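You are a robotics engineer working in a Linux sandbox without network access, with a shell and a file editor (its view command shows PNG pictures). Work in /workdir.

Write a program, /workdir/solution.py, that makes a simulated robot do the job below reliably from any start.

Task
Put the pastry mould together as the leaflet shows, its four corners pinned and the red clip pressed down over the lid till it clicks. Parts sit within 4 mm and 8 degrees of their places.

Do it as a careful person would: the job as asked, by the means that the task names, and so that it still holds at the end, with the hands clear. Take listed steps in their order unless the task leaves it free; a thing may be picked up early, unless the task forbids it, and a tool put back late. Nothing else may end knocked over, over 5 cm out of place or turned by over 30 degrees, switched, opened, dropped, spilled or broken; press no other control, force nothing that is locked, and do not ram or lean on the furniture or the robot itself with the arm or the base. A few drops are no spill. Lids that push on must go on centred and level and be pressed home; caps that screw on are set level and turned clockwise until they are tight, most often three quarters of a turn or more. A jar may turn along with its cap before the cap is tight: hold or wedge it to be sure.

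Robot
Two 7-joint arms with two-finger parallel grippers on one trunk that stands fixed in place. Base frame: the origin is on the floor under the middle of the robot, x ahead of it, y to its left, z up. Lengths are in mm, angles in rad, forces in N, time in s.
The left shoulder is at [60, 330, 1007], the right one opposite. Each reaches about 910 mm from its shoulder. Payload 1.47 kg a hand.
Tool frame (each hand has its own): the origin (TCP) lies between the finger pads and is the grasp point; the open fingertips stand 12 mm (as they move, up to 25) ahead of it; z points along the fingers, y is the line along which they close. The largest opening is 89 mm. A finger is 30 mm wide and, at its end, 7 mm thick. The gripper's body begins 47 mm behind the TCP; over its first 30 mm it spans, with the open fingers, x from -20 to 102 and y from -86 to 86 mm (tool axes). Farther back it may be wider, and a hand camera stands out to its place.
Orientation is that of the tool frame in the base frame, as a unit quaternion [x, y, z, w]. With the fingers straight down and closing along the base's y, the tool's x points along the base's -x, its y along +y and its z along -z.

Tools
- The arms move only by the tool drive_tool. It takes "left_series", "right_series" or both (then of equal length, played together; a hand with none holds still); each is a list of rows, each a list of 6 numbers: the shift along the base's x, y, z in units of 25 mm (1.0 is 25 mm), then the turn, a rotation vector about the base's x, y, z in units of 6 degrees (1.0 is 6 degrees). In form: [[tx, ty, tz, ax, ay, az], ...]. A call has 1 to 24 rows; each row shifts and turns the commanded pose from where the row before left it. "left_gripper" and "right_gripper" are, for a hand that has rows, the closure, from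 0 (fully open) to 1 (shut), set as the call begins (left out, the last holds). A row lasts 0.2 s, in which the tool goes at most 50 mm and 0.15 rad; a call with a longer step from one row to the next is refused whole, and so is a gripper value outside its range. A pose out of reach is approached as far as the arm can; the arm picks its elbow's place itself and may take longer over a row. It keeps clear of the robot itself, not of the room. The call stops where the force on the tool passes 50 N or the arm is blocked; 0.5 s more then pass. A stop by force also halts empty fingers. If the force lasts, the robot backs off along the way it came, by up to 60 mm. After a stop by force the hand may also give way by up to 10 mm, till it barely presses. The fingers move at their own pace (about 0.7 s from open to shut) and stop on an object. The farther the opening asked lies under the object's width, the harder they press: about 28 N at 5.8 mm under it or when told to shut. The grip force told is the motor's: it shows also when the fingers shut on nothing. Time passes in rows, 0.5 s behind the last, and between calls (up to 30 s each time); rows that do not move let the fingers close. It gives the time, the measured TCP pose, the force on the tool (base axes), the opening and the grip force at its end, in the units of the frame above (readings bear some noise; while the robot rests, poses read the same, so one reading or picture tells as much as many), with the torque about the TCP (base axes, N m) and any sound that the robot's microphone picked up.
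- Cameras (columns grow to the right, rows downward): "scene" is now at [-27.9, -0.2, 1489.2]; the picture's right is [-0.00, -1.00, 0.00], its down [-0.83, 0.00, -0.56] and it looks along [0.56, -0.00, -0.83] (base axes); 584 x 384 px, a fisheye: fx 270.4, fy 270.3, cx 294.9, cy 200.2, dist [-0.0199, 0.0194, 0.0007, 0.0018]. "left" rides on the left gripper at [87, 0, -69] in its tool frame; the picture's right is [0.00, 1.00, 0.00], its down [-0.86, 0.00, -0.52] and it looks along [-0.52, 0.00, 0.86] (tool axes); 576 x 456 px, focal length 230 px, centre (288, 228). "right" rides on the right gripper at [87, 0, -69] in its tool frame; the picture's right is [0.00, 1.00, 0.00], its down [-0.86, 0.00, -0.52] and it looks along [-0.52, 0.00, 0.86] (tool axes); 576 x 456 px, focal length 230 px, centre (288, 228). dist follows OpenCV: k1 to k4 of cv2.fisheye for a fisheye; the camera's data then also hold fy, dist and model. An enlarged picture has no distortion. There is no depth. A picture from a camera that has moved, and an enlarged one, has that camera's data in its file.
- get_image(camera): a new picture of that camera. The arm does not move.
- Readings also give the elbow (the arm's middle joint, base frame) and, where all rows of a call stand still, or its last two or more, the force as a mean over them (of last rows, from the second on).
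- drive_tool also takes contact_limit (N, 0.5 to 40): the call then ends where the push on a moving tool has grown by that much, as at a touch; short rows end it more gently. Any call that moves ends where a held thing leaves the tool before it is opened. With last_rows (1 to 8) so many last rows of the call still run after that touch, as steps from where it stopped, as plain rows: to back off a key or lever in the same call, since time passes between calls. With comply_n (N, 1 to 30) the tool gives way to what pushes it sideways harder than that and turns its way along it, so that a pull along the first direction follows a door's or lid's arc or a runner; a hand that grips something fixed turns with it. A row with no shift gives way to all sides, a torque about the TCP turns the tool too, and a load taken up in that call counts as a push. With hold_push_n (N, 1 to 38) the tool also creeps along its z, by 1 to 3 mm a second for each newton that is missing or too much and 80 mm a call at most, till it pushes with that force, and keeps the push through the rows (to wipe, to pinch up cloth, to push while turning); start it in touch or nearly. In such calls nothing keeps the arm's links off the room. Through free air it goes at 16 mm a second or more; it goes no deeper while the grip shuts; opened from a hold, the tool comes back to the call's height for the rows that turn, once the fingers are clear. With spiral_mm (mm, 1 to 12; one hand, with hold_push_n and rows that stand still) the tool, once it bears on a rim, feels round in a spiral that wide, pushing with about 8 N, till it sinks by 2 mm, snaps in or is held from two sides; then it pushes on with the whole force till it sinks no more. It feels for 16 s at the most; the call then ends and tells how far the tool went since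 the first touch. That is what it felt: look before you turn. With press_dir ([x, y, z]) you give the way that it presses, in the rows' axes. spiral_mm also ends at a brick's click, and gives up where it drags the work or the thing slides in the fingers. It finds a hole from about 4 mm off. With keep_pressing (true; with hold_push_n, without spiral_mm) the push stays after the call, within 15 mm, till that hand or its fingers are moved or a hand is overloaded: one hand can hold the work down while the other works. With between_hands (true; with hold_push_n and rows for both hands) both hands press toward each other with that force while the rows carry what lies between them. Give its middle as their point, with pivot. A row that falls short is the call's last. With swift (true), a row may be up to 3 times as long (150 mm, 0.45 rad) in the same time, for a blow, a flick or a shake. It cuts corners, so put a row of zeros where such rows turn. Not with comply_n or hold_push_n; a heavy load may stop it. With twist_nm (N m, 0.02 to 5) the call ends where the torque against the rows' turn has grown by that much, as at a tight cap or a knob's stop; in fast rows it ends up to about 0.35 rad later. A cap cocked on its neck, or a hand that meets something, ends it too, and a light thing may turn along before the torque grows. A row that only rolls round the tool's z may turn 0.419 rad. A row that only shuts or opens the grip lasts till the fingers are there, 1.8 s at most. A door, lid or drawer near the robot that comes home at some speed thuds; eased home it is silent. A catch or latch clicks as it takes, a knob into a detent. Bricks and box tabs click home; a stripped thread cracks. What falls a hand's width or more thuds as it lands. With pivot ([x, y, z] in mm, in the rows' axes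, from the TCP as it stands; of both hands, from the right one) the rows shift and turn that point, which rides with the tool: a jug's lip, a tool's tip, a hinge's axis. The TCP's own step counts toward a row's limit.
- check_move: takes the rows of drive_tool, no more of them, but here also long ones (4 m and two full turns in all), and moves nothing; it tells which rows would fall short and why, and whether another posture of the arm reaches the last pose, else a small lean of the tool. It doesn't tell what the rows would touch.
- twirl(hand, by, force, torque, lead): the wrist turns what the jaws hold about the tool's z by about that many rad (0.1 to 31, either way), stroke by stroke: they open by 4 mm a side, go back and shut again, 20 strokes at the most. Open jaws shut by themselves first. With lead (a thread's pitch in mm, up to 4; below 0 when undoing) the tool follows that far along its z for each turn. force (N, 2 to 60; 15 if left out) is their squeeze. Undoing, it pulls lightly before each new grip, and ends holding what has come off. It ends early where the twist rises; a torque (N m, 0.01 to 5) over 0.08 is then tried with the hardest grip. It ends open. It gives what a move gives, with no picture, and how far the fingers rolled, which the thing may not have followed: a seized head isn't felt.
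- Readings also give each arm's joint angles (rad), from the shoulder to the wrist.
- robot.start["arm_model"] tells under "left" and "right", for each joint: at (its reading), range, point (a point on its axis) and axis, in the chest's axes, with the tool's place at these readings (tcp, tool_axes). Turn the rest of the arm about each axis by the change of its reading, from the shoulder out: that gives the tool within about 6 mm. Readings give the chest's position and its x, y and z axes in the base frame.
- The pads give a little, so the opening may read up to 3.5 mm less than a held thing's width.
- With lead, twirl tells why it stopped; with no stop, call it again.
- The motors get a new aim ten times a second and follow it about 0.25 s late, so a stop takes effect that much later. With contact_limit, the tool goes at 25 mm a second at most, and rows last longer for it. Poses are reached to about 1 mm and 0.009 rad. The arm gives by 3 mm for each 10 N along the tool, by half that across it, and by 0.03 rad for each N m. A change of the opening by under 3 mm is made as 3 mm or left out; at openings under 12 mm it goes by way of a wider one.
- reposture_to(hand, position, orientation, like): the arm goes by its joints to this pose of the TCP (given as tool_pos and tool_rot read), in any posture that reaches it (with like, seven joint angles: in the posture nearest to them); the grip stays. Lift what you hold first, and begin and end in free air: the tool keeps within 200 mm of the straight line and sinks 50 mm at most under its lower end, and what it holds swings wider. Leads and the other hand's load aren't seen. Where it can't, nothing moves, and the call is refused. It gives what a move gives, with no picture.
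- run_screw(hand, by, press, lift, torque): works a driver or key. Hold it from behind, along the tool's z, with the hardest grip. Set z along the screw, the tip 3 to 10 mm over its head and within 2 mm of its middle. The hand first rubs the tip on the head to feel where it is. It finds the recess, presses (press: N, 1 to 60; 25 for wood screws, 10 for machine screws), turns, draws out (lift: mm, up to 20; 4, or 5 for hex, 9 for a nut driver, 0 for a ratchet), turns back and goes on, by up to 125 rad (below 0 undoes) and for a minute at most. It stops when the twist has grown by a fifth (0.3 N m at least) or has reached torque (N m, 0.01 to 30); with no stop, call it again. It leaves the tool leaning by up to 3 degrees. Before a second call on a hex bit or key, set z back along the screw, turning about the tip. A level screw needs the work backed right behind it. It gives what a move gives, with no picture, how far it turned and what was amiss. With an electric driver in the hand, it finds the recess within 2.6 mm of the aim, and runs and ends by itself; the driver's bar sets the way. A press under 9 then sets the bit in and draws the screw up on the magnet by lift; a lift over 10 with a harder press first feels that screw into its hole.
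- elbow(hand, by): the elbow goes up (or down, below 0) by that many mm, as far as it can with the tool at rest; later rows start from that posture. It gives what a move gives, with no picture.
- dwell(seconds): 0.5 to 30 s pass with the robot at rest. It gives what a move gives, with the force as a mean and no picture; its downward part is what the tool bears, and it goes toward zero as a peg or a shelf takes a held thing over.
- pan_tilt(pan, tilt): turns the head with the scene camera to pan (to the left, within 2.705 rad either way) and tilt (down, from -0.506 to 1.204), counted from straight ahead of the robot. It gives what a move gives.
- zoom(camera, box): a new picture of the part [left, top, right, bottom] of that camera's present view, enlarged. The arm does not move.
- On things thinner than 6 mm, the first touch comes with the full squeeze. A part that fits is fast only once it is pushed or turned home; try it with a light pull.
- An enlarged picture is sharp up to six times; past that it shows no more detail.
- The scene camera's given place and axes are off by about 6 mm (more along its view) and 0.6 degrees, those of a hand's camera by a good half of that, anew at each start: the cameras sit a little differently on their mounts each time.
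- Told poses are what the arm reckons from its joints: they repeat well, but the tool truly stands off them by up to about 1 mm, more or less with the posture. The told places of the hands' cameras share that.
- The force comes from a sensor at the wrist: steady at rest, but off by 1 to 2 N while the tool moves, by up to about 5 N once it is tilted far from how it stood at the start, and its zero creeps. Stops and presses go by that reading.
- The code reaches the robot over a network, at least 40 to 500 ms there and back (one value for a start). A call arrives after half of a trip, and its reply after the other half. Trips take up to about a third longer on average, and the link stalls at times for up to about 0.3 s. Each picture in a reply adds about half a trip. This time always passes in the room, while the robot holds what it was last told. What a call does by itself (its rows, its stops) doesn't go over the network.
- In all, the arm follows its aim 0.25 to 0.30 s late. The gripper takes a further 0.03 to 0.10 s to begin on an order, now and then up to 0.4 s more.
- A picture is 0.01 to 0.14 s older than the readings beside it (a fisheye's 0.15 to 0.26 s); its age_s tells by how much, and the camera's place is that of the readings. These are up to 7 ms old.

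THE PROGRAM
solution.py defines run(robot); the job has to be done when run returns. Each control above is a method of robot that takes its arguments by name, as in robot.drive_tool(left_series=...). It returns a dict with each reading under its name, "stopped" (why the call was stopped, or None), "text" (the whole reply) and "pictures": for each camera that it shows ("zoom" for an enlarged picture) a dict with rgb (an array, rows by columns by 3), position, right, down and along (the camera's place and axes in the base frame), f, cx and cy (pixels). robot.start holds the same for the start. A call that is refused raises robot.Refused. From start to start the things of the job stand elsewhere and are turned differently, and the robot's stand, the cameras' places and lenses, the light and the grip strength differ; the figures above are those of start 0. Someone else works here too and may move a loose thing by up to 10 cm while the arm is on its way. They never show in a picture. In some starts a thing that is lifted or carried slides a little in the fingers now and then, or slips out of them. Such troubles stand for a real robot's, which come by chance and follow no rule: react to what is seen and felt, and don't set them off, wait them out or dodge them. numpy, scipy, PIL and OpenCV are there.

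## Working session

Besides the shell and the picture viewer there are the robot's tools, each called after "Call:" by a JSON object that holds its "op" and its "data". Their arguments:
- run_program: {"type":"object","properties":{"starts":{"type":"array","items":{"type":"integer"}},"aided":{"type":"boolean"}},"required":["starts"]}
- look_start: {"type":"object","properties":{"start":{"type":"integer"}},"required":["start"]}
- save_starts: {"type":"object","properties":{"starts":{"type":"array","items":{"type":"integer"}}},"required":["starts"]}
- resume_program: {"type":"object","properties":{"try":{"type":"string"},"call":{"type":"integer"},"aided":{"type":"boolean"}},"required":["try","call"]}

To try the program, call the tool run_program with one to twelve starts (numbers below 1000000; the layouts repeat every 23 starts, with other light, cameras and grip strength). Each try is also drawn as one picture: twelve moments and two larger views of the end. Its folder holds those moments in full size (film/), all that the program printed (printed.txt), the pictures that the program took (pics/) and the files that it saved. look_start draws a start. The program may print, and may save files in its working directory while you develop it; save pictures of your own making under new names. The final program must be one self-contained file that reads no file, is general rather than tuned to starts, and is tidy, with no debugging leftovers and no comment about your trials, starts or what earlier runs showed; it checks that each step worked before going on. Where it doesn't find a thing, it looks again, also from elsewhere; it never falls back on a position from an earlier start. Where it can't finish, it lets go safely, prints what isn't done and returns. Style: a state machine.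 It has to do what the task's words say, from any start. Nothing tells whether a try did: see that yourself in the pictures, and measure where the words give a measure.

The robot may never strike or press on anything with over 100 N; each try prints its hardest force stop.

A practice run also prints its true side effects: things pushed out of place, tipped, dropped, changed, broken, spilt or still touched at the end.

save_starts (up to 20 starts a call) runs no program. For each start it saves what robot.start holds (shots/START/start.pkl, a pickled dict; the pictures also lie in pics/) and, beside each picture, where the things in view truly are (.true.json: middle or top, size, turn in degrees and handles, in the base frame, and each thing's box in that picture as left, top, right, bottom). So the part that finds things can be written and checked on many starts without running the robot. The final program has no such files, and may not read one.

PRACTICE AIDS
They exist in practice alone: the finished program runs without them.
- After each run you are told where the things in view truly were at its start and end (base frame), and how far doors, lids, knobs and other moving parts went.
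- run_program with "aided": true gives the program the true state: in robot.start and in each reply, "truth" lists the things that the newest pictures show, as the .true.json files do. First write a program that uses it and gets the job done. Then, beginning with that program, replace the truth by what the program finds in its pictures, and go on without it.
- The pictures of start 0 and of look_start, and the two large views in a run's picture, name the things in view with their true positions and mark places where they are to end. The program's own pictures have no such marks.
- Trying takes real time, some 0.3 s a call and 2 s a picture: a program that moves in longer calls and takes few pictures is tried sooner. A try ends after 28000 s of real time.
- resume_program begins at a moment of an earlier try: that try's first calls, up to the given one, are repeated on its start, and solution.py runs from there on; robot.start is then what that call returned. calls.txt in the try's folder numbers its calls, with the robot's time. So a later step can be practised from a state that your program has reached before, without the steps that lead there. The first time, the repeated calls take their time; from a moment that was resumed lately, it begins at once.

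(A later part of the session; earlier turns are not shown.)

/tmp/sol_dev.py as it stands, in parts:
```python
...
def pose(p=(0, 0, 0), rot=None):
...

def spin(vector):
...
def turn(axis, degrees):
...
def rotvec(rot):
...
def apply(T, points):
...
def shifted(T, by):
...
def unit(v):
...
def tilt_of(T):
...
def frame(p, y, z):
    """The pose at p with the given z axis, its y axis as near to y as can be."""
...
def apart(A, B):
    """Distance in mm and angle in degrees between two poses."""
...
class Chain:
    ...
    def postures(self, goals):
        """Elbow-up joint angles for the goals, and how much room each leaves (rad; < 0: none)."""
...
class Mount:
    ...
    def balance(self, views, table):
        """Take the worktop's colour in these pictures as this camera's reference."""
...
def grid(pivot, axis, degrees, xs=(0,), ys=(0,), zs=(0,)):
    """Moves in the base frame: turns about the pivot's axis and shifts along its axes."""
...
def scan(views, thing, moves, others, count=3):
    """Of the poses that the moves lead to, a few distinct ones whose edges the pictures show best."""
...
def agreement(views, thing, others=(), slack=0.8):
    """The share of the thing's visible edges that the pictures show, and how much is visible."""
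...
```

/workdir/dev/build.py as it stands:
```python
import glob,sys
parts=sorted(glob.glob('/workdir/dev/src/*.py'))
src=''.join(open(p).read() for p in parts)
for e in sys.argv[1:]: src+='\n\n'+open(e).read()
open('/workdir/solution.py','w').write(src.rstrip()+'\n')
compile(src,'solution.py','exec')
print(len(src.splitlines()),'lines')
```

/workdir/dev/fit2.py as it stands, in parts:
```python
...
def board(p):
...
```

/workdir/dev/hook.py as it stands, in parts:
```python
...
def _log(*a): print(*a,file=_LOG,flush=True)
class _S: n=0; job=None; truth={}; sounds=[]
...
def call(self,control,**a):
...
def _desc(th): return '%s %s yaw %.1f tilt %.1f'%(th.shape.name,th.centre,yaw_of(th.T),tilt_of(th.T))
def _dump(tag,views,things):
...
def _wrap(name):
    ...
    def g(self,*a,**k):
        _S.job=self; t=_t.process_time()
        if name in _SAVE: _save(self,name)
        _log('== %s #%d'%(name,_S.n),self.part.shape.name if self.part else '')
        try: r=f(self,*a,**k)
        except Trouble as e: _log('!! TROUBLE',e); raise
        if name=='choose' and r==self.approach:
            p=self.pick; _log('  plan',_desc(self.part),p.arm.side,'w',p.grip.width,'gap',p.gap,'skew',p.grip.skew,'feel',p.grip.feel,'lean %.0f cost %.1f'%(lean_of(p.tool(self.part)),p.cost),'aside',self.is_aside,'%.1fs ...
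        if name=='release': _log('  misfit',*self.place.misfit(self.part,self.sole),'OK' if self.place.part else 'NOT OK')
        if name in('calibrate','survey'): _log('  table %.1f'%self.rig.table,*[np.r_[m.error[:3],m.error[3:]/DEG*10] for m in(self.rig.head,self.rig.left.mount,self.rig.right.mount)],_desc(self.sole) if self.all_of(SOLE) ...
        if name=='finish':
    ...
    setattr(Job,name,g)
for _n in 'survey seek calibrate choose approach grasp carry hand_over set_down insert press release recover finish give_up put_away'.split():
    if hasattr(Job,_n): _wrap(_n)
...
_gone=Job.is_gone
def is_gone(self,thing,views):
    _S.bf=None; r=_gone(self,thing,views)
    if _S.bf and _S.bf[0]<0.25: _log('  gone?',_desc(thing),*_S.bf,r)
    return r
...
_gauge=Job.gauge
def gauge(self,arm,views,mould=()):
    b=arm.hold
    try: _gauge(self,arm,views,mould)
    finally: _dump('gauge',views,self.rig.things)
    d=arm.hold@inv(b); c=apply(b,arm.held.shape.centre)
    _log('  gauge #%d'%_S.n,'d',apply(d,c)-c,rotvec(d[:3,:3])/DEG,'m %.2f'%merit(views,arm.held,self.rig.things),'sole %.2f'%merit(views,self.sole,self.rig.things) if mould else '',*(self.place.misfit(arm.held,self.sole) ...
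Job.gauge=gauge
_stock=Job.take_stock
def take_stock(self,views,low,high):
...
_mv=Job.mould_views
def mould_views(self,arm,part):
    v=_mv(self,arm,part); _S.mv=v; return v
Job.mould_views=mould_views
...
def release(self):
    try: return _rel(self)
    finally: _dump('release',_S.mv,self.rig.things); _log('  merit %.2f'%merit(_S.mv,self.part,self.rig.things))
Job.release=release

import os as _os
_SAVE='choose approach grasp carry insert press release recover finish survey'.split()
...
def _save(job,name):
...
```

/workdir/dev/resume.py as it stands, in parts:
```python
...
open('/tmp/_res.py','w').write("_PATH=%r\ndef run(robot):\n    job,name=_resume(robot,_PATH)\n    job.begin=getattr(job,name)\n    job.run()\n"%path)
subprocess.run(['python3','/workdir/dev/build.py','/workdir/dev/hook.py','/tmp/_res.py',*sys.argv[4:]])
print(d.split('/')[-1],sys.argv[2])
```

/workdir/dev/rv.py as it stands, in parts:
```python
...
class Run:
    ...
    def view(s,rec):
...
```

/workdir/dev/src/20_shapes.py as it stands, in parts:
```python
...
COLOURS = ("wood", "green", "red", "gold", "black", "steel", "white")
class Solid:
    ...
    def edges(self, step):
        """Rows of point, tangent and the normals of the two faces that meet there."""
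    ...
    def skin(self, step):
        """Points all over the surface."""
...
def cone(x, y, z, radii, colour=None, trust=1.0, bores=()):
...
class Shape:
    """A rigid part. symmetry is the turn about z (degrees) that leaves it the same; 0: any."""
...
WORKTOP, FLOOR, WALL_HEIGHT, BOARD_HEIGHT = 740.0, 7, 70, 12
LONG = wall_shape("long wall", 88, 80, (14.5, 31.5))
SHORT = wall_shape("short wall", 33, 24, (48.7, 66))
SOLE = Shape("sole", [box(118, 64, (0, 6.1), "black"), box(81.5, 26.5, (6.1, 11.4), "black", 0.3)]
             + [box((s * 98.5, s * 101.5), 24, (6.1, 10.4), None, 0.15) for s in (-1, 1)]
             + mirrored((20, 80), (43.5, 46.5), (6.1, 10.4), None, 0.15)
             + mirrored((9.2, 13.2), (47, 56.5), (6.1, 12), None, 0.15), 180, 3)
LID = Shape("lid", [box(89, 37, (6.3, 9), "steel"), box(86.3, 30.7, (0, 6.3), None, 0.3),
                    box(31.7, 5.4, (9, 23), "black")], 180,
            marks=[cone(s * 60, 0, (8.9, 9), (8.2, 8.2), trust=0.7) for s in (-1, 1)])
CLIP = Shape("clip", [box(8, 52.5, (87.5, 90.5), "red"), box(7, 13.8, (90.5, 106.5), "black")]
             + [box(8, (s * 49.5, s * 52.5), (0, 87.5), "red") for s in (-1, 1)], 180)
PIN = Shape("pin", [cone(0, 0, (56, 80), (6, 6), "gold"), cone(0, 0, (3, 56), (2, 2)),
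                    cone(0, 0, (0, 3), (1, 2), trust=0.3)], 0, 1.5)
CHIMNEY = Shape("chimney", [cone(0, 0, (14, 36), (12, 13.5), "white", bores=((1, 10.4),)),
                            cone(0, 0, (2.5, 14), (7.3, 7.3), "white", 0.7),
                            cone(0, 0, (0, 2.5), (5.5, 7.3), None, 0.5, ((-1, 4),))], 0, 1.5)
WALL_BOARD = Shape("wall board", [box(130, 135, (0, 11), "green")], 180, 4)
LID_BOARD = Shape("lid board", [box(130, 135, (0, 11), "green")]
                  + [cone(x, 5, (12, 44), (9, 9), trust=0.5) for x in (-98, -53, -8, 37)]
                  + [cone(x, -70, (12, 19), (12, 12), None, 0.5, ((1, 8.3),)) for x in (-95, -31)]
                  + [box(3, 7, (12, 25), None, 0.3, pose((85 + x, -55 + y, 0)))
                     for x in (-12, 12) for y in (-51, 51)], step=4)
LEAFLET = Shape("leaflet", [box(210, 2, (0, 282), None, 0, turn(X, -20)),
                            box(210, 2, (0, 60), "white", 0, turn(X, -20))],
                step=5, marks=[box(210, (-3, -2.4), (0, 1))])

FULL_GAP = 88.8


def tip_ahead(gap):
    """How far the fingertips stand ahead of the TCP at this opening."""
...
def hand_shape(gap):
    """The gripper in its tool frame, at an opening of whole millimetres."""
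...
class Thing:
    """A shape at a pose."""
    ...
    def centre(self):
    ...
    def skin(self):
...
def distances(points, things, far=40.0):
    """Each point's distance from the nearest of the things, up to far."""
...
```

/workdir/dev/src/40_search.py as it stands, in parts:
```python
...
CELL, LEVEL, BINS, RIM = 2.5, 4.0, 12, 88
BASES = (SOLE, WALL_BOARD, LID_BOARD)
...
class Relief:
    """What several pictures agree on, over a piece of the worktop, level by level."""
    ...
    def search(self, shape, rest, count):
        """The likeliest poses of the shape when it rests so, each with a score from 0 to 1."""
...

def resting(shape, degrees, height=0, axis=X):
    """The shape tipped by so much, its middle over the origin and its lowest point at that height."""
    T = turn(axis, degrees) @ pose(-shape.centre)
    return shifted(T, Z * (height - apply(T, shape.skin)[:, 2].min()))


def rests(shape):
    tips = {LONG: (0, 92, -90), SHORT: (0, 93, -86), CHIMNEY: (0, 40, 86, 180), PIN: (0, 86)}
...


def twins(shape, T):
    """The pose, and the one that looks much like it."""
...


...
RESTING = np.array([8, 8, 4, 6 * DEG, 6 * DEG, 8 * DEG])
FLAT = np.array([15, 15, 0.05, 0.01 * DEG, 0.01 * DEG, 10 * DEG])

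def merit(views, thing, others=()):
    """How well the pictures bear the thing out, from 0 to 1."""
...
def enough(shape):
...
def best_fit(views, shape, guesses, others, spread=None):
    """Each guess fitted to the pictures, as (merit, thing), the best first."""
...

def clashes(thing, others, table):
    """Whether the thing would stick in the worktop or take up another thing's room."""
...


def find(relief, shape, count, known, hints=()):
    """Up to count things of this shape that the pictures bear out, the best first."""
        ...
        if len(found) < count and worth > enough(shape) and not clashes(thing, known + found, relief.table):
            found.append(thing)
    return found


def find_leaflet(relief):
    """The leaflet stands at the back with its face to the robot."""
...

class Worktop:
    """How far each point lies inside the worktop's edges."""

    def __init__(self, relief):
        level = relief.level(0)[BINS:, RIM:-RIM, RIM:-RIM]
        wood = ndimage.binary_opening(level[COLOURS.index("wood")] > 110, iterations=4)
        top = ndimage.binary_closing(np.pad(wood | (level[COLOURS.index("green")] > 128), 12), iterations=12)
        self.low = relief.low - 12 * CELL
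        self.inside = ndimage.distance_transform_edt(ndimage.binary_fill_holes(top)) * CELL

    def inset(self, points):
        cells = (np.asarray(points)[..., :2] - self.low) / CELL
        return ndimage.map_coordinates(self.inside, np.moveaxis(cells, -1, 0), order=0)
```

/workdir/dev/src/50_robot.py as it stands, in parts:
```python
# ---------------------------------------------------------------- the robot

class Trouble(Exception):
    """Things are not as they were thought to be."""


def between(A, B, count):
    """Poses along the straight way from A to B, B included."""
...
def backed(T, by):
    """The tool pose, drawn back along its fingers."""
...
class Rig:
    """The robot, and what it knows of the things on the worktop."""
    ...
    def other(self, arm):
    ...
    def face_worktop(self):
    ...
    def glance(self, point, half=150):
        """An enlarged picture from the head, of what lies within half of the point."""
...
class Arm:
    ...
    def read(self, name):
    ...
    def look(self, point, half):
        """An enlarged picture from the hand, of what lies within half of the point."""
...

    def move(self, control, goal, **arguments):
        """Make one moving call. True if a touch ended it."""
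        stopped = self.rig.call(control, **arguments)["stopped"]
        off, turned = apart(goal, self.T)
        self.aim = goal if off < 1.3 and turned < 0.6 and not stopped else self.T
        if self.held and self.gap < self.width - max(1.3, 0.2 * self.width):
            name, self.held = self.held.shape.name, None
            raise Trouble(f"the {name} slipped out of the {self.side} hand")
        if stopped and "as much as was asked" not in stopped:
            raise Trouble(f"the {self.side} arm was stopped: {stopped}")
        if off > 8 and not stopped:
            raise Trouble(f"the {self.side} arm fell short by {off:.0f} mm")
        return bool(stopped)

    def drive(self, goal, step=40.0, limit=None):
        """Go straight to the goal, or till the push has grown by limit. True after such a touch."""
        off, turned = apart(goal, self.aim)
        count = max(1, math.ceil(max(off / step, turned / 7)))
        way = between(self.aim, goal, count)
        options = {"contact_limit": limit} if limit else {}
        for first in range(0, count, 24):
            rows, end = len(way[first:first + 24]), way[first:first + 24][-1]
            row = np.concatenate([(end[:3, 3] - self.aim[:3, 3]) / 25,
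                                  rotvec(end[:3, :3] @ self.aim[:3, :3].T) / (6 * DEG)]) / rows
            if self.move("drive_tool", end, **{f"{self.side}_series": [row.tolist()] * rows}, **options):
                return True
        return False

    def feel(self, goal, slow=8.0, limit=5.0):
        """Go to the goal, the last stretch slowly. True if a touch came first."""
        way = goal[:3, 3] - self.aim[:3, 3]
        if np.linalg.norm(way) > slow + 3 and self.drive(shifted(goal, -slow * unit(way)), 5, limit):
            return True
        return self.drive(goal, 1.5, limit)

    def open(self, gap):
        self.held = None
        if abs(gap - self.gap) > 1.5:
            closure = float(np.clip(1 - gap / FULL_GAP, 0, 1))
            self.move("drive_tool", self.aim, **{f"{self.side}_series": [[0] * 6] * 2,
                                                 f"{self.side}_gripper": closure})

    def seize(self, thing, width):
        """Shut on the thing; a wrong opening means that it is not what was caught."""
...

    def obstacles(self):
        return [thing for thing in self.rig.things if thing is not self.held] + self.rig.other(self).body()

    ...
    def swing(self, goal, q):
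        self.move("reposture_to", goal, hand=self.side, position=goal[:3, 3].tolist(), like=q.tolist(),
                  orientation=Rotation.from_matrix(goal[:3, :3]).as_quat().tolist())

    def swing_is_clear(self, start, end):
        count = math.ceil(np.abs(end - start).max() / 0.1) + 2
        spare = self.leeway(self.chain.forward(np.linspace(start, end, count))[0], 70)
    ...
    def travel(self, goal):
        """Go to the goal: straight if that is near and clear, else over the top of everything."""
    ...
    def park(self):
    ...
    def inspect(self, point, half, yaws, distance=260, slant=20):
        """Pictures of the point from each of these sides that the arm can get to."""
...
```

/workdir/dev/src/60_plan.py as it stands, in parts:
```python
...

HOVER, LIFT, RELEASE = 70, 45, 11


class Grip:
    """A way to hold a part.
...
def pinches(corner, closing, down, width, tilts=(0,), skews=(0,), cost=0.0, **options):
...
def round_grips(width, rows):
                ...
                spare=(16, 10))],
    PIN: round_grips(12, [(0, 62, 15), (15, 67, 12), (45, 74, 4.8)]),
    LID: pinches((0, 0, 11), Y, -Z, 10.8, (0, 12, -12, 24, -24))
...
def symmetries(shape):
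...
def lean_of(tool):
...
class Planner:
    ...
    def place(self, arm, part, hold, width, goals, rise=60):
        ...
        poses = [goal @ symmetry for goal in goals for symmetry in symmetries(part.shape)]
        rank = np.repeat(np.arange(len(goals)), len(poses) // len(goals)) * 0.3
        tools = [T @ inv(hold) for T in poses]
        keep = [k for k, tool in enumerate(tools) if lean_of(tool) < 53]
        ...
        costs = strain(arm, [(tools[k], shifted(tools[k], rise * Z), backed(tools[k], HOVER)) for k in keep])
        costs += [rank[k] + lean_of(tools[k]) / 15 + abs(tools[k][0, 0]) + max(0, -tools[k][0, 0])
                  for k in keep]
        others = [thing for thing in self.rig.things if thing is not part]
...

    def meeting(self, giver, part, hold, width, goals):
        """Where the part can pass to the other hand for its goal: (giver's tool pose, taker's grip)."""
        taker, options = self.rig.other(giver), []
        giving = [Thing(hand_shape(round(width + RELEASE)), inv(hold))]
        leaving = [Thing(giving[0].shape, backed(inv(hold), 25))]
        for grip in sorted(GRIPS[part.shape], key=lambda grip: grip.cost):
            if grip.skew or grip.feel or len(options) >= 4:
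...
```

```bash
cd /workdir && python3 - <<'E'
p='dev/src/20_shapes.py'; s=open(p).read()
s=s.replace('''PIN = Shape("pin", [cone(0, 0, (56, 80), (6, 6), "gold"), cone(0, 0, (3, 56), (2, 2)),
                    cone(0, 0, (0, 3), (1, 2), trust=0.3)], 0, 1.5)''','''PIN = Shape("pin", [cone(0, 0, (56.2, 79.6), (5.35, 5.35), "gold"), cone(0, 0, (2.5, 56.2), (2, 2)),
                    cone(0, 0, (0, 2.5), (0.6, 2), trust=0.3)], 0, 1.5)''')
s=s.replace('''FULL_GAP = 88.8
''','''HOLES = {LONG: [(-96.5, 6.5, 23), (96.5, 6.5, 23)], SHORT: [(-41.5, 6.5, 57.3), (41.5, 6.5, 57.3)],
         LID: [(-60, 0, 5), (60, 0, 5)]}

FULL_GAP = 88.8
''')
open(p,'w').write(s)

p='dev/src/40_search.py'; s=open(p).read()
a=s.index('def rests(shape):'); b=s.index('def twins(')
s=s[:a]+'''TIPS = {LONG: (0, 92, -90), SHORT: (0, 93, -86), CHIMNEY: (0, 40, 86, 180), PIN: (0, 87),
        LID: (0, 157), CLIP: (0, 90)}


def rests(shape):
    """The ways in which the shape may rest on the worktop or on a board."""
    if shape not in TIPS:
        return [np.eye(4)]
    return [resting(shape, tip, height) for tip in TIPS[shape] for height in (0, BOARD_HEIGHT)]


def squared(thing, rest, table):
    """The thing's pose, with the slope and the height that the rest gives it."""
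    shape, up, now = thing.shape, rest[2, :3], thing.T[2, :3]
    if not shape.symmetry:
        up = np.array([*(math.hypot(*up[:2]) * unit(now[:2])), up[2]])
    elif shape.symmetry == 180 and up[:2] @ now[:2] < 0:
        up = up * (-1, -1, 1)
    axis = np.cross(up, now)
    rot = thing.T[:3, :3] @ spin(unit(axis) * math.atan2(np.linalg.norm(axis), up @ now))
    return pose((*thing.centre[:2], table + apply(rest, shape.centre)[2]), rot) @ pose(-shape.centre)


'''+s[b:]
s=s.replace('''def resting(shape, degrees, height=0, axis=X):
    """The shape tipped by so much, its middle over the origin and its lowest point at that height."""
    T = turn(axis, degrees) @ pose(-shape.centre)''','''def resting(shape, degrees, height=0):
    """The shape tipped by so much, its middle over the origin and its lowest point at that height."""
    T = turn(Y if shape is CLIP else X, degrees) @ pose(-shape.centre)''')
s=s.replace('''FLAT = np.array(''','''SQUARE = np.array([4, 4, 0.15, 0.15 * DEG, 0.15 * DEG, 4 * DEG])
FLAT = np.array(''')
s=s.replace('''def clashes(''','''def refit(views, thing, moves, others, spread):
    """Fit the thing where it is thought to be, or after one of the moves if that is clearly better."""
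    worth, fitted = best_fit(views, thing.shape, [thing.T], others, spread)[0]
    rival, moved = best_fit(views, thing.shape, scan(views, thing, moves, others), others, spread)[0]
    thing.T = moved.T if rival > worth + 0.035 else fitted.T
    return max(worth, rival)


def settle(views, thing, others, table):
    """A thing that seems to rest nearly flat is taken to rest flat, unless the pictures gainsay it."""
    def distance(T):
        return abs(apply(T, thing.shape.centre)[2] - thing.centre[2]) / 5 + apart(T, thing.T)[1] / 10

    T = min((squared(thing, rest, table) for rest in rests(thing.shape)), key=distance)
    if thing.shape in TIPS and distance(T) < 1.3:
        worth, flat = best_fit(views, thing.shape, [T], others, SQUARE)[0]
        if worth > (0.6 if thing.shape is PIN else 0.82) * merit(views, thing, others):
            thing.T = flat.T


def clashes(''')
s=s.replace('''            found.append(thing)
    return found''','''            settle(relief.views, thing, known, relief.table)
            found.append(thing)
    return found''')
a=s.index('class Worktop:')
s=s[:a]+'''class Worktop:
    """A map of the worktop."""

    def __init__(self, relief):
        level = relief.level(0)[BINS:, RIM:-RIM, RIM:-RIM]
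        wood = ndimage.binary_opening(level[COLOURS.index("wood")] > 110, iterations=4)
        top = ndimage.binary_closing(np.pad(wood | (level[COLOURS.index("green")] > 128), 12), iterations=12)
        self.low = relief.low - 12 * CELL
        self.inside = ndimage.distance_transform_edt(ndimage.binary_fill_holes(top)) * CELL

    def lookup(self, chart, points):
        cells = (np.asarray(points)[..., :2] - self.low) / CELL
        return ndimage.map_coordinates(chart, np.moveaxis(cells, -1, 0), order=0)

    def inset(self, points):
        """How far the points lie inside the worktop's edges."""
        return self.lookup(self.inside, points)

    def clearance(self, points, things):
        """How far the points lie from the ground that the things cover."""
        free = np.ones(self.inside.shape, np.uint8)
        for thing in things:
            cells = (thing.skin[:, 1::-1] - self.low[::-1]) / CELL
            cv2.fillConvexPoly(free, cv2.convexHull(np.rint(cells).astype(np.int32)), 0)
        return self.lookup(cv2.distanceTransform(free, cv2.DIST_L2, 5) * CELL, points)
'''
open(p,'w').write(s)

p='dev/src/50_robot.py'; s=open(p).read()
a=s.index('    def move(self, control, goal'); b=s.index('    def open(self, gap):')
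s=s[:a]+'''    def move(self, control, goal, **arguments):
        """Make one moving call. True if a touch ended it."""
        stopped = self.rig.call(control, **arguments)["stopped"]
        off, turned = apart(goal, self.T)
        loaded = np.linalg.norm(self.read("ft_force")) > 3
        self.aim = goal if not stopped and (loaded or off < 1.3 and turned < 0.6) else self.T
        if self.held and self.gap < self.width - max(1.3, 0.2 * self.width):
            name, self.held = self.held.shape.name, None
            raise Trouble(f"the {name} slipped out of the {self.side} hand")
        if stopped and "as much as was asked" not in stopped:
            raise Trouble(f"the {self.side} arm was stopped: {stopped}")
        return bool(stopped)

    def rows(self, goal, count, **options):
        """Go to the goal in so many equal rows. True if a touch ended them."""
        row = np.concatenate([(goal[:3, 3] - self.aim[:3, 3]) / 25,
                              rotvec(goal[:3, :3] @ self.aim[:3, :3].T) / (6 * DEG)]) / count
        return self.move("drive_tool", goal, **{f"{self.side}_series": [row.tolist()] * count}, **options)

    def drive(self, goal, step=40.0, limit=None):
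        """Go straight to the goal, or till the push has grown by limit. True after such a touch."""
        options = {"contact_limit": limit} if limit else {}
        for _ in range(2):
            off, turned = apart(goal, self.aim)
            count = max(1, math.ceil(max(off / step, turned / min(7, 1.5 * step))))
            way = between(self.aim, goal, count)
            for first in range(0, count, 24):
                if self.rows(way[first:first + 24][-1], len(way[first:first + 24]), **options):
                    return True
            if apart(goal, self.T)[0] < 5:
                return False
        raise Trouble(f"the {self.side} arm does not get to where it should")

    def trim(self, goal, point):
        """Take up what the point, which rides with the tool, is left beside its place at the goal."""
        for _ in range(2):
            error = (apply(goal, point) - apply(self.T, point)) * (1, 1, 0)
            if np.linalg.norm(error) > 0.45:
                self.aim = shifted(goal, -error)
                self.rows(goal, 1)

    def feel(self, goal, slow=8.0, limit=5.0):
        """Go to the goal, the last stretch slowly. True if a touch came first."""
        way = goal[:3, 3] - self.aim[:3, 3]
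        if np.linalg.norm(way) > slow + 3 and self.drive(shifted(goal, -slow * unit(way)), 5, limit):
            return True
        return self.drive(goal, 1.5, limit)

    def push_down(self, force):
        """Press down with this force for a moment. True if that made something click."""
        self.rows(self.aim, 8, hold_push_n=force, press_dir=[0, 0, -1])
        self.aim = self.T
        return "click" in self.rig.readings["text"]

'''+s[b:]
s=s.replace('''            self.move("drive_tool", self.aim, **{f"{self.side}_series": [[0] * 6] * 2,
                                                 f"{self.side}_gripper": closure})''','''            self.rows(self.aim, 2, **{f"{self.side}_gripper": closure})''')
s=s.replace('''                  orientation=Rotation.from_matrix(goal[:3, :3]).as_quat().tolist())
''','''                  orientation=Rotation.from_matrix(goal[:3, :3]).as_quat().tolist())
        if apart(goal, self.T)[0] > 8:
            raise Trouble(f"the {self.side} arm does not get to where it should")
''')
open(p,'w').write(s)

p='dev/src/60_plan.py'; s=open(p).read()
s=s.replace("PIN: round_grips(12, [(0, 62, 15), (15, 67, 12), (45, 74, 4.8)]),","""PIN: round_grips(11, [(0, 62, 15), (15, 67, 12), (45, 72, 4.3)])
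    + [grip for yaw in range(0, 360, 360) for grip in
       pinches((-2.2, 0, 27), Y, -X, 4, cost=5, feel=True, spare=(16, 10))],""".replace("""[grip for yaw in range(0, 360, 360) for grip in
       pinches((-2.2, 0, 27), Y, -X, 4, cost=5, feel=True, spare=(16, 10))]""","pinches((-2.2, 0, 27), Y, -X, 4, cost=5, feel=True, spare=(16, 10))"))
open(p,'w').write(s)
E
cat > dev/src/70_job.py <<'E'
# ---------------------------------------------------------------- the mould

SEATED = np.array([0.8, 0.8, 0.3, 0.4 * DEG, 0.4 * DEG, 0.5 * DEG])
MOST_SHIFT, MOST_TURN = 3.4, 6


class Place:
    """A part's place in the mould.

    seat is its pose on the sole, and stations are the stops on the way in, as shifts from the seat.
    Lower than gate over the seat, it has found its way. It rests on the places in needs.
    """

    def __init__(self, shape, seat, stations, gate, needs=()):
        self.shape, self.seat, self.stations, self.gate, self.needs = shape, seat, stations, gate, needs
        self.part, self.attempts = None, 0

    def goal(self, sole):
        """Where the part belongs; a round one goes through the holes as they truly stand."""
        T = sole.T @ self.seat
        if self.shape.symmetry or not all(need.part for need in self.needs):
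            return T
        holes = [min(apply(need.part.T, HOLES[need.shape]), key=lambda hole: np.linalg.norm(hole - T[:3, 3]))
                 for need in self.needs]
        slope = (holes[0] - holes[-1])[:2] / max(holes[0][2] - holes[-1][2], 1)
        axis = np.array([*(slope / max(1, np.linalg.norm(slope) / 0.055)), 1])
        return frame(holes[0] + axis * (T[2, 3] - holes[0][2]), T[:3, 1], axis)

    def misfit(self, part, sole):
        """The part's shift (in the seat's axes) and turn in degrees from where it belongs."""
        off = inv(self.goal(sole)) @ part.T
        shift = apply(off, part.shape.centre) - part.shape.centre
        if not part.shape.symmetry:
            return shift, tilt_of(off)
        return shift, min(apart(off, symmetry)[1] for symmetry in symmetries(part.shape))

    def holds(self, part, sole):
        if part.shape is not self.shape:
            return False
        shift, angle = self.misfit(part, sole)
        return angle < MOST_TURN and np.linalg.norm(shift * (1, 1, 0.7)) < MOST_SHIFT

    def track(self, part, sole, views, others, heights=(0,)):
        """Find the part in or near this place. Gives how well the pictures bear it out."""
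        if part.shape.symmetry:
            part.T = squared(part, self.seat, sole.T[2, 3])
        else:
            part.T = self.goal(sole)
        shifts, turns = np.arange(-5, 6), np.arange(-5, 5.1, 1) if part.shape.symmetry else [0]
        return refit(views, part, grid(part.T, Z, turns, shifts, shifts, heights), others, SEATED)


def leaflet_steps(sole):
    """The places in the leaflet's order; of those alike, the far ones first."""
    def far_first(places):
        return sorted(places, key=lambda place: -place.goal(sole)[0, 3])

    longs = [Place(LONG, turn(Z, a) @ pose((0, 35, FLOOR)), [(0, 0, 55), (0, 0, 9)], 2.1) for a in (0, 180)]
    shorts = [Place(SHORT, turn(Z, a) @ pose((0, 90, FLOOR)), [(0, 4, 100), (0, 4, 9), (0, 0.3, 7)], 2.1)
              for a in (90, 270)]
    pins = []
    for short, x in itertools.product(shorts, (-41.5, 41.5)):
        seat = short.seat @ pose((x, 6.5, 10))
        long = longs[0] if seat[1, 3] > 0 else longs[1]
        pins.append(Place(PIN, seat, [(0, 0, 85), (0, 0, 60)], 14, (short, long)))
    lid = Place(LID, pose((0, 0, FLOOR + WALL_HEIGHT - 6.3)), [(0, 0, 60), (0, 0, 26)], 3.2, longs + shorts)
    clip = Place(CLIP, pose((0, 0, FLOOR)), [(0, 0, 110), (0, 0, 10)], 3.6, [lid])
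    chimneys = [Place(CHIMNEY, lid.seat @ pose((x, 0, -5)), [(0, 0, 55), (0, 0, 20)], 6, [lid])
                for x in (-60, 60)]
    return far_first(longs) + shorts + far_first(pins) + [lid, clip] + chimneys


# ---------------------------------------------------------------- the job

PARTS = {SOLE: 1, LID_BOARD: 1, WALL_BOARD: 1, LID: 1, CLIP: 1, LONG: 2, SHORT: 2, PIN: 4, CHIMNEY: 2}
WHOLE_TOP = (230, -520), (930, 700)
MOST_ATTEMPTS, MOST_SURVEYS, MOST_TROUBLES = 8, 7, 25
NUDGES = (0, 0), (0, 0), (0.9, 0), (-0.9, 0), (0, 0.9), (0, -0.9)


class Job:
    """The state machine: each state does its work, checks it and returns the next state."""

    def __init__(self, robot):
        self.rig = Rig(robot)
        self.planner = Planner(self.rig)
        self.worktop, self.places, self.doubted = None, [], []
        self.place = self.part = self.pick = self.arm = None
        self.goals = self.goal = self.meeting = self.sole_way = None
        self.is_aside = self.clicked = False
        self.surveys = self.troubles = self.preparations = 0

    def run(self):
        state = self.begin
        while state:
            try:
                state = state()
            except Trouble as trouble:
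                print(f"Looking again: {trouble}.")
                self.troubles += 1
                state = self.recover if self.troubles < MOST_TROUBLES else self.give_up

    # -- what is known

    def all_of(self, shape):
        return [thing for thing in self.rig.things if thing.shape is shape]

    def without(self, thing):
        return [other for other in self.rig.things if other is not thing]

    @property
    def sole(self):
        return self.all_of(SOLE)[0]

    @property
    def seated(self):
        return [place.part for place in self.places if place.part]

    @property
    def loose(self):
        return [thing for thing in self.rig.things if thing.shape in TIPS and thing not in self.seated]

    @property
    def riders(self):
        """The loose things that lie on the sole or in the mould, the highest first."""
        level = self.sole.T[2, 3] + 3
        return sorted((thing for thing in self.loose
                       if distances(thing.skin * (1, 1, 0) + level * Z, [self.sole]).min() < 1),
                      key=lambda thing: -thing.centre[2])

    def confirm(self, thing, views):
        """Fit the thing to new pictures where it was last seen. False if they do not show it there."""
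        others = self.without(thing)
        worth, fitted = best_fit(views, thing.shape, twins(thing.shape, thing.T), others)[0]
        if worth < enough(thing.shape):
            return False
        settle(views, fitted, others, self.rig.table)
        thing.T = fitted.T if thing.shape.symmetry else frame(fitted.T[:3, 3], thing.T[:3, 1], fitted.T[:3, 2])
        return True

    def is_gone(self, thing, views, share=0.6):
        """Whether the pictures show the thing's place well, but not the thing."""
        return (agreement(views, thing, self.rig.things)[1] > 60
                and best_fit(views, thing.shape, [thing.T], self.without(thing))[0][0]
                < share * enough(thing.shape))

    def watch_mould(self, views, held=None, spread=None):
        """Fit the mould, and a part held over it, to new pictures. Gives the parts that seem amiss."""
        sole, places = self.sole, [place for place in self.places if place.part]
        for place in places:
            place.track(place.part, sole, views, self.without(place.part))
        things, spreads = [sole] + self.seated, [None] + [SEATED] * len(places)
        if held:
            things, spreads = things + [held], spreads + [spread]
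        fit(views, things, (2, 1.5, 1.2, 1.2), spreads, wobble=True)
        return [sole] * self.is_gone(sole, views) + [
            place.part for place in places
            if not place.holds(place.part, sole) or self.is_gone(place.part, views, 0.85)]

    def gauge(self, arm, views, over_mould=False):
        """Measure how the hand holds its part. Over the mould, gives the parts that seem amiss."""
        part = arm.held
        spread = np.kron(np.eye(2), arm.T[:3, :3]) * (1.5, 0.6, 1.2, 0.5 * DEG, 1.5 * DEG, 0.5 * DEG)
        pad, others = arm.T @ pose((0, 0, tip_ahead(arm.gap) - 8)), self.without(part)
        near = grid(pad, Y, np.arange(-6, 6.1, 0.75), np.arange(-6, 7), [0], np.arange(-4, 7))
        far = grid(pad, Y, np.arange(-45, 45.1, 1.5), np.arange(-12, 13, 1.5), [0], np.arange(-3, 17, 1.5))
        if refit(views, part, np.concatenate([near, far]), others, spread) < 0.6 * enough(part.shape):
            raise Trouble(f"the {part.shape.name} is not seen in the hand")
        amiss = self.watch_mould(views, part, spread) if over_mould else []
        arm.hold = inv(arm.T) @ part.T
        return amiss

    def take_stock(self, views, low, high):
        """Bring the list of things up to date within this part of the worktop."""
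        rig, relief = self.rig, Relief(views, self.rig.table, low, high)
        on_sole = [inv(self.sole.T) @ part.T for part in self.seated]
        for shape, count in PARTS.items():
            for thing in self.all_of(shape):
                inside = ((thing.centre[:2] > low) & (thing.centre[:2] < high)).all()
                if (inside and thing not in self.seated and not self.confirm(thing, views)
                        and (shape not in BASES or self.is_gone(thing, views, 1))):
                    if shape is SOLE and self.places:
                        self.follow_sole(find(relief, SOLE, 1, self.all_of(LEAFLET)), on_sole)
                    else:
                        rig.things.remove(thing)
            if shape is SOLE and self.places:
                self.unseat(self.watch_mould(views))
            hints = [place.goal(self.sole) for place in self.places if place.shape is shape and not place.part]
            if len(self.all_of(shape)) < count:
                rig.things += find(relief, shape, count - len(self.all_of(shape)), rig.things, hints)
        for place, part in itertools.product(self.places, self.loose):
            if not place.part and place.holds(part, self.sole) and (part.shape is not CLIP or self.clicked):
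                place.part = part

    def follow_sole(self, found, on_sole):
        """The sole was moved, with what stood on it."""
        for T in (sole.T for sole in found):
            self.sole.T = T if T[:3, 0] @ self.sole.T[:3, 0] > 0 else T @ turn(Z, 180)
            for part, relative in zip(self.seated, on_sole):
                part.T = self.sole.T @ relative

    def unseat(self, parts):
        for place in self.places:
            if place.part in parts:
                place.part = None

    def free_spots(self, part, rest, clear):
        """Poses on the bare worktop for the part, the roomy ones that both arms reach first."""
        rig, worktop, others = self.rig, self.worktop, self.without(part)
        spots = np.array(list(itertools.product(range(300, 661, 10), range(-360, 461, 20), [rig.table])))
        outline = apply(rest, part.shape.skin)
        points = spots[:, None] + outline[np.unique(np.rint(outline[:, :2] / 12), axis=0, return_index=True)[1]]
        inset = worktop.inset(points).min(1)
        room = np.minimum(*(worktop.clearance(points, [thing for thing in others if (thing.shape in BASES[1:]) == low])
                            .min(1) + 25 * low for low in (False, True)))
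        far = [np.linalg.norm((points - arm.chain.shoulder)[..., :2], axis=2).max(1) for arm in rig.arms]
        cost = (np.maximum(0, np.maximum(*far) - 620) / (25 if part.shape is SOLE else 120)
                + np.maximum(0, np.minimum(*far) - 560) / 40
                + np.maximum(0, 130 - inset) / 45 + np.maximum(0, 70 - room) / 15)
        return [pose(spots[k]) @ rest for k in np.argsort(cost) if inset[k] > 22 and room[k] > clear]

    def aside(self, part, tip):
        """Poses in which the part, tipped by so many degrees, may be put down for a new grip."""
        span = (part.shape.symmetry or 45) if tip == 0 else 360
        return [T for yaw in range(0, span, 45)
                for T in self.free_spots(part, turn(Z, yaw) @ resting(part.shape, tip), 40)[:50:25]]

    # -- looking

    def begin(self):
        for arm in self.rig.arms:
            arm.open(FULL_GAP)
            arm.park()
        self.rig.face_worktop()
        return self.survey

    def survey(self):
        """Look over the whole worktop, from other sides each time."""
        rig, swerve = self.rig, (0, 30, -30, 15)[self.surveys % 4]
        self.surveys += 1
        if self.surveys > MOST_SURVEYS:
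            return self.give_up
        for arm in rig.arms:
            arm.park()
        views = [rig.glance((570, y + swerve, rig.table), 290) for y in (430, 80, -270)]
        for arm, lines in ((rig.left, (560, 380, 200)), (rig.right, (-300, -50))):
            arm.open(FULL_GAP)
            for y, yaw in zip(lines, (110, 250, 110)):
                views += arm.inspect((490, y + swerve, rig.table), 240, [yaw + swerve], 420, 0)
            for y in lines[::-1]:
                views += arm.inspect((760, y + swerve, rig.table), 240, [180 + swerve], 430, -12)
            arm.park()
        if self.worktop is None and not self.first_sight(views):
            return self.survey
        self.take_stock(views, *WHOLE_TOP)
        return self.choose

    def first_sight(self, views):
        """Line the cameras up on the sole and the boards, and find the worktop's edges and the leaflet."""
        rig = self.rig
        for mount in (rig.head, rig.left.mount, rig.right.mount):
            mount.balance([view for view in views if view.mount is mount], rig.table)
        relief = Relief(views, rig.table, *WHOLE_TOP)
        bases = [Thing(shape, T) for shape, count in ((SOLE, 1), (WALL_BOARD, 2))
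                 for _, T in relief.search(shape, np.eye(4), count)]
        fit(views, bases, (16, 14, 12, 8, 6, 4, 3, 2, 2, 1.5, 1.5, 1.5), [FLAT] * 3, calibrate=True)
        if min(merit(views, base) for base in bases) < 0.25:
            return False
        guesses = [board.T @ turn(Z, a) for board in bases[1:] for a in (0, 90, 180, 270)]
        lid_board = max((Thing(LID_BOARD, T) for T in guesses), key=lambda board: merit(views, board))
        wall_board = max(bases[1:], key=lambda board: np.linalg.norm(board.centre - lid_board.centre))
        back = Relief(views, rig.table, (lid_board.centre[0] + 140, -520), (1050, 700))
        self.worktop = Worktop(relief)
        rig.things = [bases[0], lid_board, wall_board, find_leaflet(back)]
        return True

    def seek(self):
        """Look closely round the place where the part was last; if anything is missing, everywhere."""
        rig, point = self.rig, np.array([*self.part.centre[:2], self.rig.table + 20])
        arm = min(rig.arms, key=lambda arm: np.linalg.norm(point - arm.chain.shoulder))
        for each in rig.arms:
            each.park()
        views = [rig.glance(point, 240)] + [rig.glance(sole.centre + 50 * Z) for sole in self.all_of(SOLE)]
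        arm.open(FULL_GAP)
        views += arm.inspect(point, 190, np.array([100, 180, 260]) + 17 * (self.troubles % 3 - 1), 340, 14)
        self.take_stock(views, point[:2] - 190, point[:2] + 190)
        return self.survey if len(rig.things) <= sum(PARTS.values()) else self.choose

    def calibrate(self):
        """Line all three cameras up on the sole where it now lies."""
        rig, sole, views = self.rig, self.sole, []
        for arm in (self.arm, rig.other(self.arm)):
            arm.open(FULL_GAP)
            for yaw, distance, slant in ((90, 170, 30), (180, 330, 10), (270, 170, 30), (arm.sign * 40, 260, 20)):
                views += arm.inspect(sole.centre, 140, [yaw], distance, slant)
            arm.park()
        views += [rig.glance(sole.centre)] + [rig.glance((570, y, rig.table), 290) for y in (430, -270)]
        bases = [thing for thing in rig.things if thing.shape in BASES]
        for base in bases:
            base.T = squared(base, np.eye(4), rig.table)
        fit(views, bases, (8, 6, 4, 3, 2, 2, 1.5, 1.5, 1.5), [FLAT] * len(bases), self.loose, True, True)
        if merit(views, sole, rig.things) < enough(SOLE):
            raise Trouble("the sole is not where it was put")
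        self.places = leaflet_steps(sole)
        return self.choose

    def mould_views(self):
        half = self.part.shape.radius + 30
        return [self.arm.look(self.part.centre - 0.3 * half * Z, half), self.rig.glance(self.sole.centre + 50 * Z)]

    # -- deciding

    def choose(self):
        """Pick the next part, and the way to take it."""
        if not self.all_of(SOLE):
            return self.survey
        if not self.places:
            return self.prepare
        self.place = place = next((place for place in self.places if not place.part), None)
        if place is None:
            return self.finish
        place.attempts += 1
        if place.attempts > MOST_ATTEMPTS:
            return self.give_up
        for later in reversed(self.places):
            if later.part and not all(need.part for need in later.needs):
                later.part, place.attempts = None, place.attempts - 1
                return self.choose
        goal, riders = place.goal(self.sole), self.riders
        strays = [thing for thing in riders if thing.shape is not place.shape]
        if strays and self.plan(strays[:1], None):
            return self.approach
        parts = [thing for thing in self.loose if thing.shape is place.shape]
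        parts.sort(key=lambda part: np.linalg.norm(part.centre - goal[:3, 3]))
        if not parts:
            return self.survey
        first = [part for part in parts if part in riders]
        return self.approach if self.plan(first, [goal]) or self.plan(parts, [goal]) else self.make_room(parts)

    def prepare(self):
        """Clear the sole, and lay it crosswise where both arms reach all of it."""
        sole, self.preparations = self.sole, self.preparations + 1
        if self.preparations > 2 * MOST_ATTEMPTS:
            return self.give_up
        if self.riders:
            return self.approach if self.plan(self.riders, None) else self.make_room(self.riders)
        lifted = shifted(sole.T, 22 * Z)
        spots = [min((T @ symmetry for symmetry in symmetries(SOLE)), key=lambda T: apart(T, sole.T)[1])
                 for T in self.free_spots(sole, turn(Z, 90), 30)[:1]]
        return self.approach if self.plan([sole], spots) else self.make_room([sole])

    def make_room(self, parts):
        """No grip was found: put the nearest thing aside, or else look again."""
        def gap(thing):
            return min(distances(part.skin[::3], [thing], 80).min() for part in parts)

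        near = sorted((thing for thing in self.loose if thing not in parts and gap(thing) < 45), key=gap)
        if self.plan(near, None):
            return self.approach
        self.part = parts[0]
        raise Trouble(f"no hand can take the {self.part.shape.name}")

    def plan(self, parts, goals):
        """Find a grip on one of the parts that leads to the goals (None: aside), the plainest way first."""
        planner = self.planner

        def direct(pick):
            option = planner.place(pick.arm, self.part, inv(pick.grip.T), pick.grip.width, self.goals)
            return option and option[0]

        def passed(pick):
            return planner.meeting(pick.arm, self.part, inv(pick.grip.T), pick.grip.width, self.goals) and 0.0

        for tip, onward, self.part in itertools.product((None, 0, 87), (direct, passed), parts):
            self.is_aside = tip is not None
            if (goals is None and tip is None or self.part.shape is SOLE and self.is_aside
                    or tip == 0 and self.part.shape is PIN or tip and self.part.shape.symmetry):
                continue
            self.goals = self.aside(self.part, tip) if self.is_aside else goals
            self.pick = planner.pick(self.part, onward)
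            if self.pick:
                return True
        return False

    # -- handling

    def approach(self):
        """Go over the part and see that it, and what stands round it, is still there."""
        rig, part, pick = self.rig, self.part, self.pick
        self.arm = arm = pick.arm
        rig.other(arm).park()
        views = []
        if tilt_of(part.T) > 10 or part.shape is SOLE:
            views += arm.inspect(part.centre, part.shape.radius + 25, (120, 240), 220)
        arm.open(pick.gap)
        arm.travel(backed(pick.tool(part), HOVER))
        views += [arm.look(part.centre, part.shape.radius + 25), rig.glance(part.centre, 200)]
        before = part.T
        if not self.confirm(part, views):
            raise Trouble(f"the {part.shape.name} is not where it was")
        for thing in self.loose:
            if thing is not part and thing not in self.doubted and self.is_gone(thing, views[-1:]):
                self.doubted.append(thing)
                raise Trouble(f"the {thing.shape.name} is not where it was")
        if apart(before, part.T)[1] > 25 or self.planner.opening(pick, part, 0.5) is None:
            return self.choose
        return self.grasp

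    def grasp(self):
        rig, arm, part, pick = self.rig, self.arm, self.part, self.pick
        grip, tool = pick.grip, pick.tool(part)
        arm.open(min(pick.gap, self.planner.opening(pick, part, 0.5)))
        arm.drive(backed(tool, 45))
        touched = arm.feel(backed(tool, -9 if grip.feel else 0), 16 if grip.feel else 6)
        short = (inv(tool) @ arm.T)[2, 3]
        if touched and short < (-7 if grip.feel else -3.5):
            raise Trouble(f"the hand met something on its way to the {part.shape.name}")
        if touched and part.shape is SOLE:
            rig.table = apply(arm.T, hand_shape(round(arm.gap)).skin)[:, 2].min() - FLOOR
        if touched:
            arm.drive(backed(arm.aim, 0.5 + max(0, tip_ahead(grip.width) - tip_ahead(arm.gap))
                             + (arm.gap - grip.width) / 4 * abs(math.sin(grip.skew * DEG))))
        arm.seize(part, grip)
        if part.shape is SOLE:
            arm.drive(shifted(arm.aim, 22 * Z), 6)
        elif arm.drive(shifted(arm.aim, LIFT * Z), 5, 8):
            raise Trouble(f"the {part.shape.name} is stuck")
        return self.carry

    def carry(self):
        """With the part in hand: on to its goal, or to the other hand."""
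        arm, part, planner = self.arm, self.part, self.planner
        option = planner.place(arm, part, arm.hold, arm.width, self.goals)
        if option:
            self.goal = option[1]
            return self.set_down if self.is_aside or part.shape is SOLE else self.insert
        self.meeting = planner.meeting(arm, part, arm.hold, arm.width, self.goals)
        if self.meeting:
            return self.hand_over
        raise Trouble(f"the {part.shape.name} cannot be set down as it is held")

    def hand_over(self):
        rig, part, giver = self.rig, self.part, self.arm
        taker, (give, grip) = rig.other(giver), self.meeting
        half = part.shape.radius + 20
        giver.travel(give)
        views = [giver.look(part.centre, half), rig.glance(part.centre)]
        self.gauge(giver, views)
        taker.open(grip.gaps[0])
        taker.travel(backed(part.T @ grip.T, HOVER))
        self.gauge(giver, views + [taker.look(part.centre, half)])
        tool = part.T @ grip.T
        taker.drive(backed(tool, 50))
        if taker.feel(tool, 6) and apart(taker.T, tool)[0] > 4:
            taker.drive(backed(tool, HOVER))
            raise Trouble(f"the {taker.side} hand met something at the {part.shape.name}")
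        taker.seize(part, grip)
        self.arm = taker
        giver.let_go()
        giver.park()
        return self.carry

    def set_down(self):
        """Put the part on the bare worktop."""
        arm, part = self.arm, self.part
        arm.travel(shifted(self.goal, 30 * Z) @ inv(arm.hold))
        if part.shape is not SOLE:
            self.gauge(arm, [arm.look(part.centre, part.shape.radius + 25), self.rig.glance(part.centre)])
            arm.drive(shifted(self.goal, 20 * Z) @ inv(arm.hold), 5, 5)
        arm.feel(shifted(self.goal, -8 * Z) @ inv(arm.hold), 16, 7 if part.shape is SOLE else 3)
        arm.let_go()
        return self.calibrate if part.shape is SOLE else self.seek

    def tool_at(self, shift):
        """The tool's pose with the part shifted so from its place."""
        goal = self.place.goal(self.sole)
        relabel = min(symmetries(self.part.shape), key=lambda symmetry: apart(goal @ symmetry, self.goal)[1])
        return goal @ pose(shift) @ relabel @ inv(self.arm.hold)

    def line_up(self, station):
        """Measure the part against the mould, and bring it to the station."""
        arm, part, doubts = self.arm, self.part, 0
        for _ in range(4):
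            amiss = self.gauge(arm, self.mould_views(), True)
            doubts = doubts + 1 if amiss else 0
            if doubts == 2:
                raise Trouble(f"the {amiss[0].shape.name} has left its place")
            off, turned = apart(part.T, self.tool_at(station) @ arm.hold)
            if turned > 3 and not self.planner.place(arm, part, arm.hold, arm.width, self.goals):
                raise Trouble(f"the {part.shape.name} has slid too far in the hand")
            arm.drive(self.tool_at(station), 4, 4)
            if off < 2 and turned < 1.5 and not amiss:
                return

    def insert(self):
        """Bring the part down into its place, measuring it against the mould at each station."""
        arm, part, place = self.arm, self.part, self.place
        arm.travel(self.tool_at(place.stations[0]))
        self.line_up(place.stations[0])
        for station in place.stations[1:]:
            if arm.drive(self.tool_at(station), 4, 4):
                raise Trouble(f"the {part.shape.name} met something over its place")
            self.line_up(station)
        last = place.stations[-1]
        for nudge in NUDGES:
            arm.trim(self.tool_at((*nudge, last[2])), arm.hold[:3, 3])
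            arm.drive(self.tool_at((*nudge, -4)), 1, 2)
            height = place.misfit(part, self.sole)[0][2]
            if height < place.gate:
                if height > 2 and part.shape is not CLIP:
                    arm.drive(self.tool_at((*nudge, -3)), 1, 5)
                return self.press if part.shape is CLIP else self.release
            arm.drive(self.tool_at((*nudge, last[2])), 3)
            self.line_up(last)
        raise Trouble(f"the {part.shape.name} does not go into its place")

    def press(self):
        """Push the clip down till it clicks."""
        arm, height = self.arm, self.arm.T[2, 3]
        self.clicked = any(arm.push_down(force) for force in (12, 24, 38))
        arm.drive(shifted(arm.aim, 2 * Z), 1)
        arm.drive(shifted(arm.aim, 15 * Z), 0.5, 3)
        return self.release

    def release(self):
        """Let go, and see that the part sits as it should."""
        part, place = self.part, self.place
        self.arm.let_go()
        views = self.mould_views()
        worth = place.track(part, self.sole, views, self.without(part), np.arange(-12, 25, 1.5))
        if worth < 0.8 * enough(part.shape) or not place.holds(part, self.sole):
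            raise Trouble(f"the {part.shape.name} is not seen in its place")
        place.part, self.doubted = part, []
        if self.watch_mould(views):
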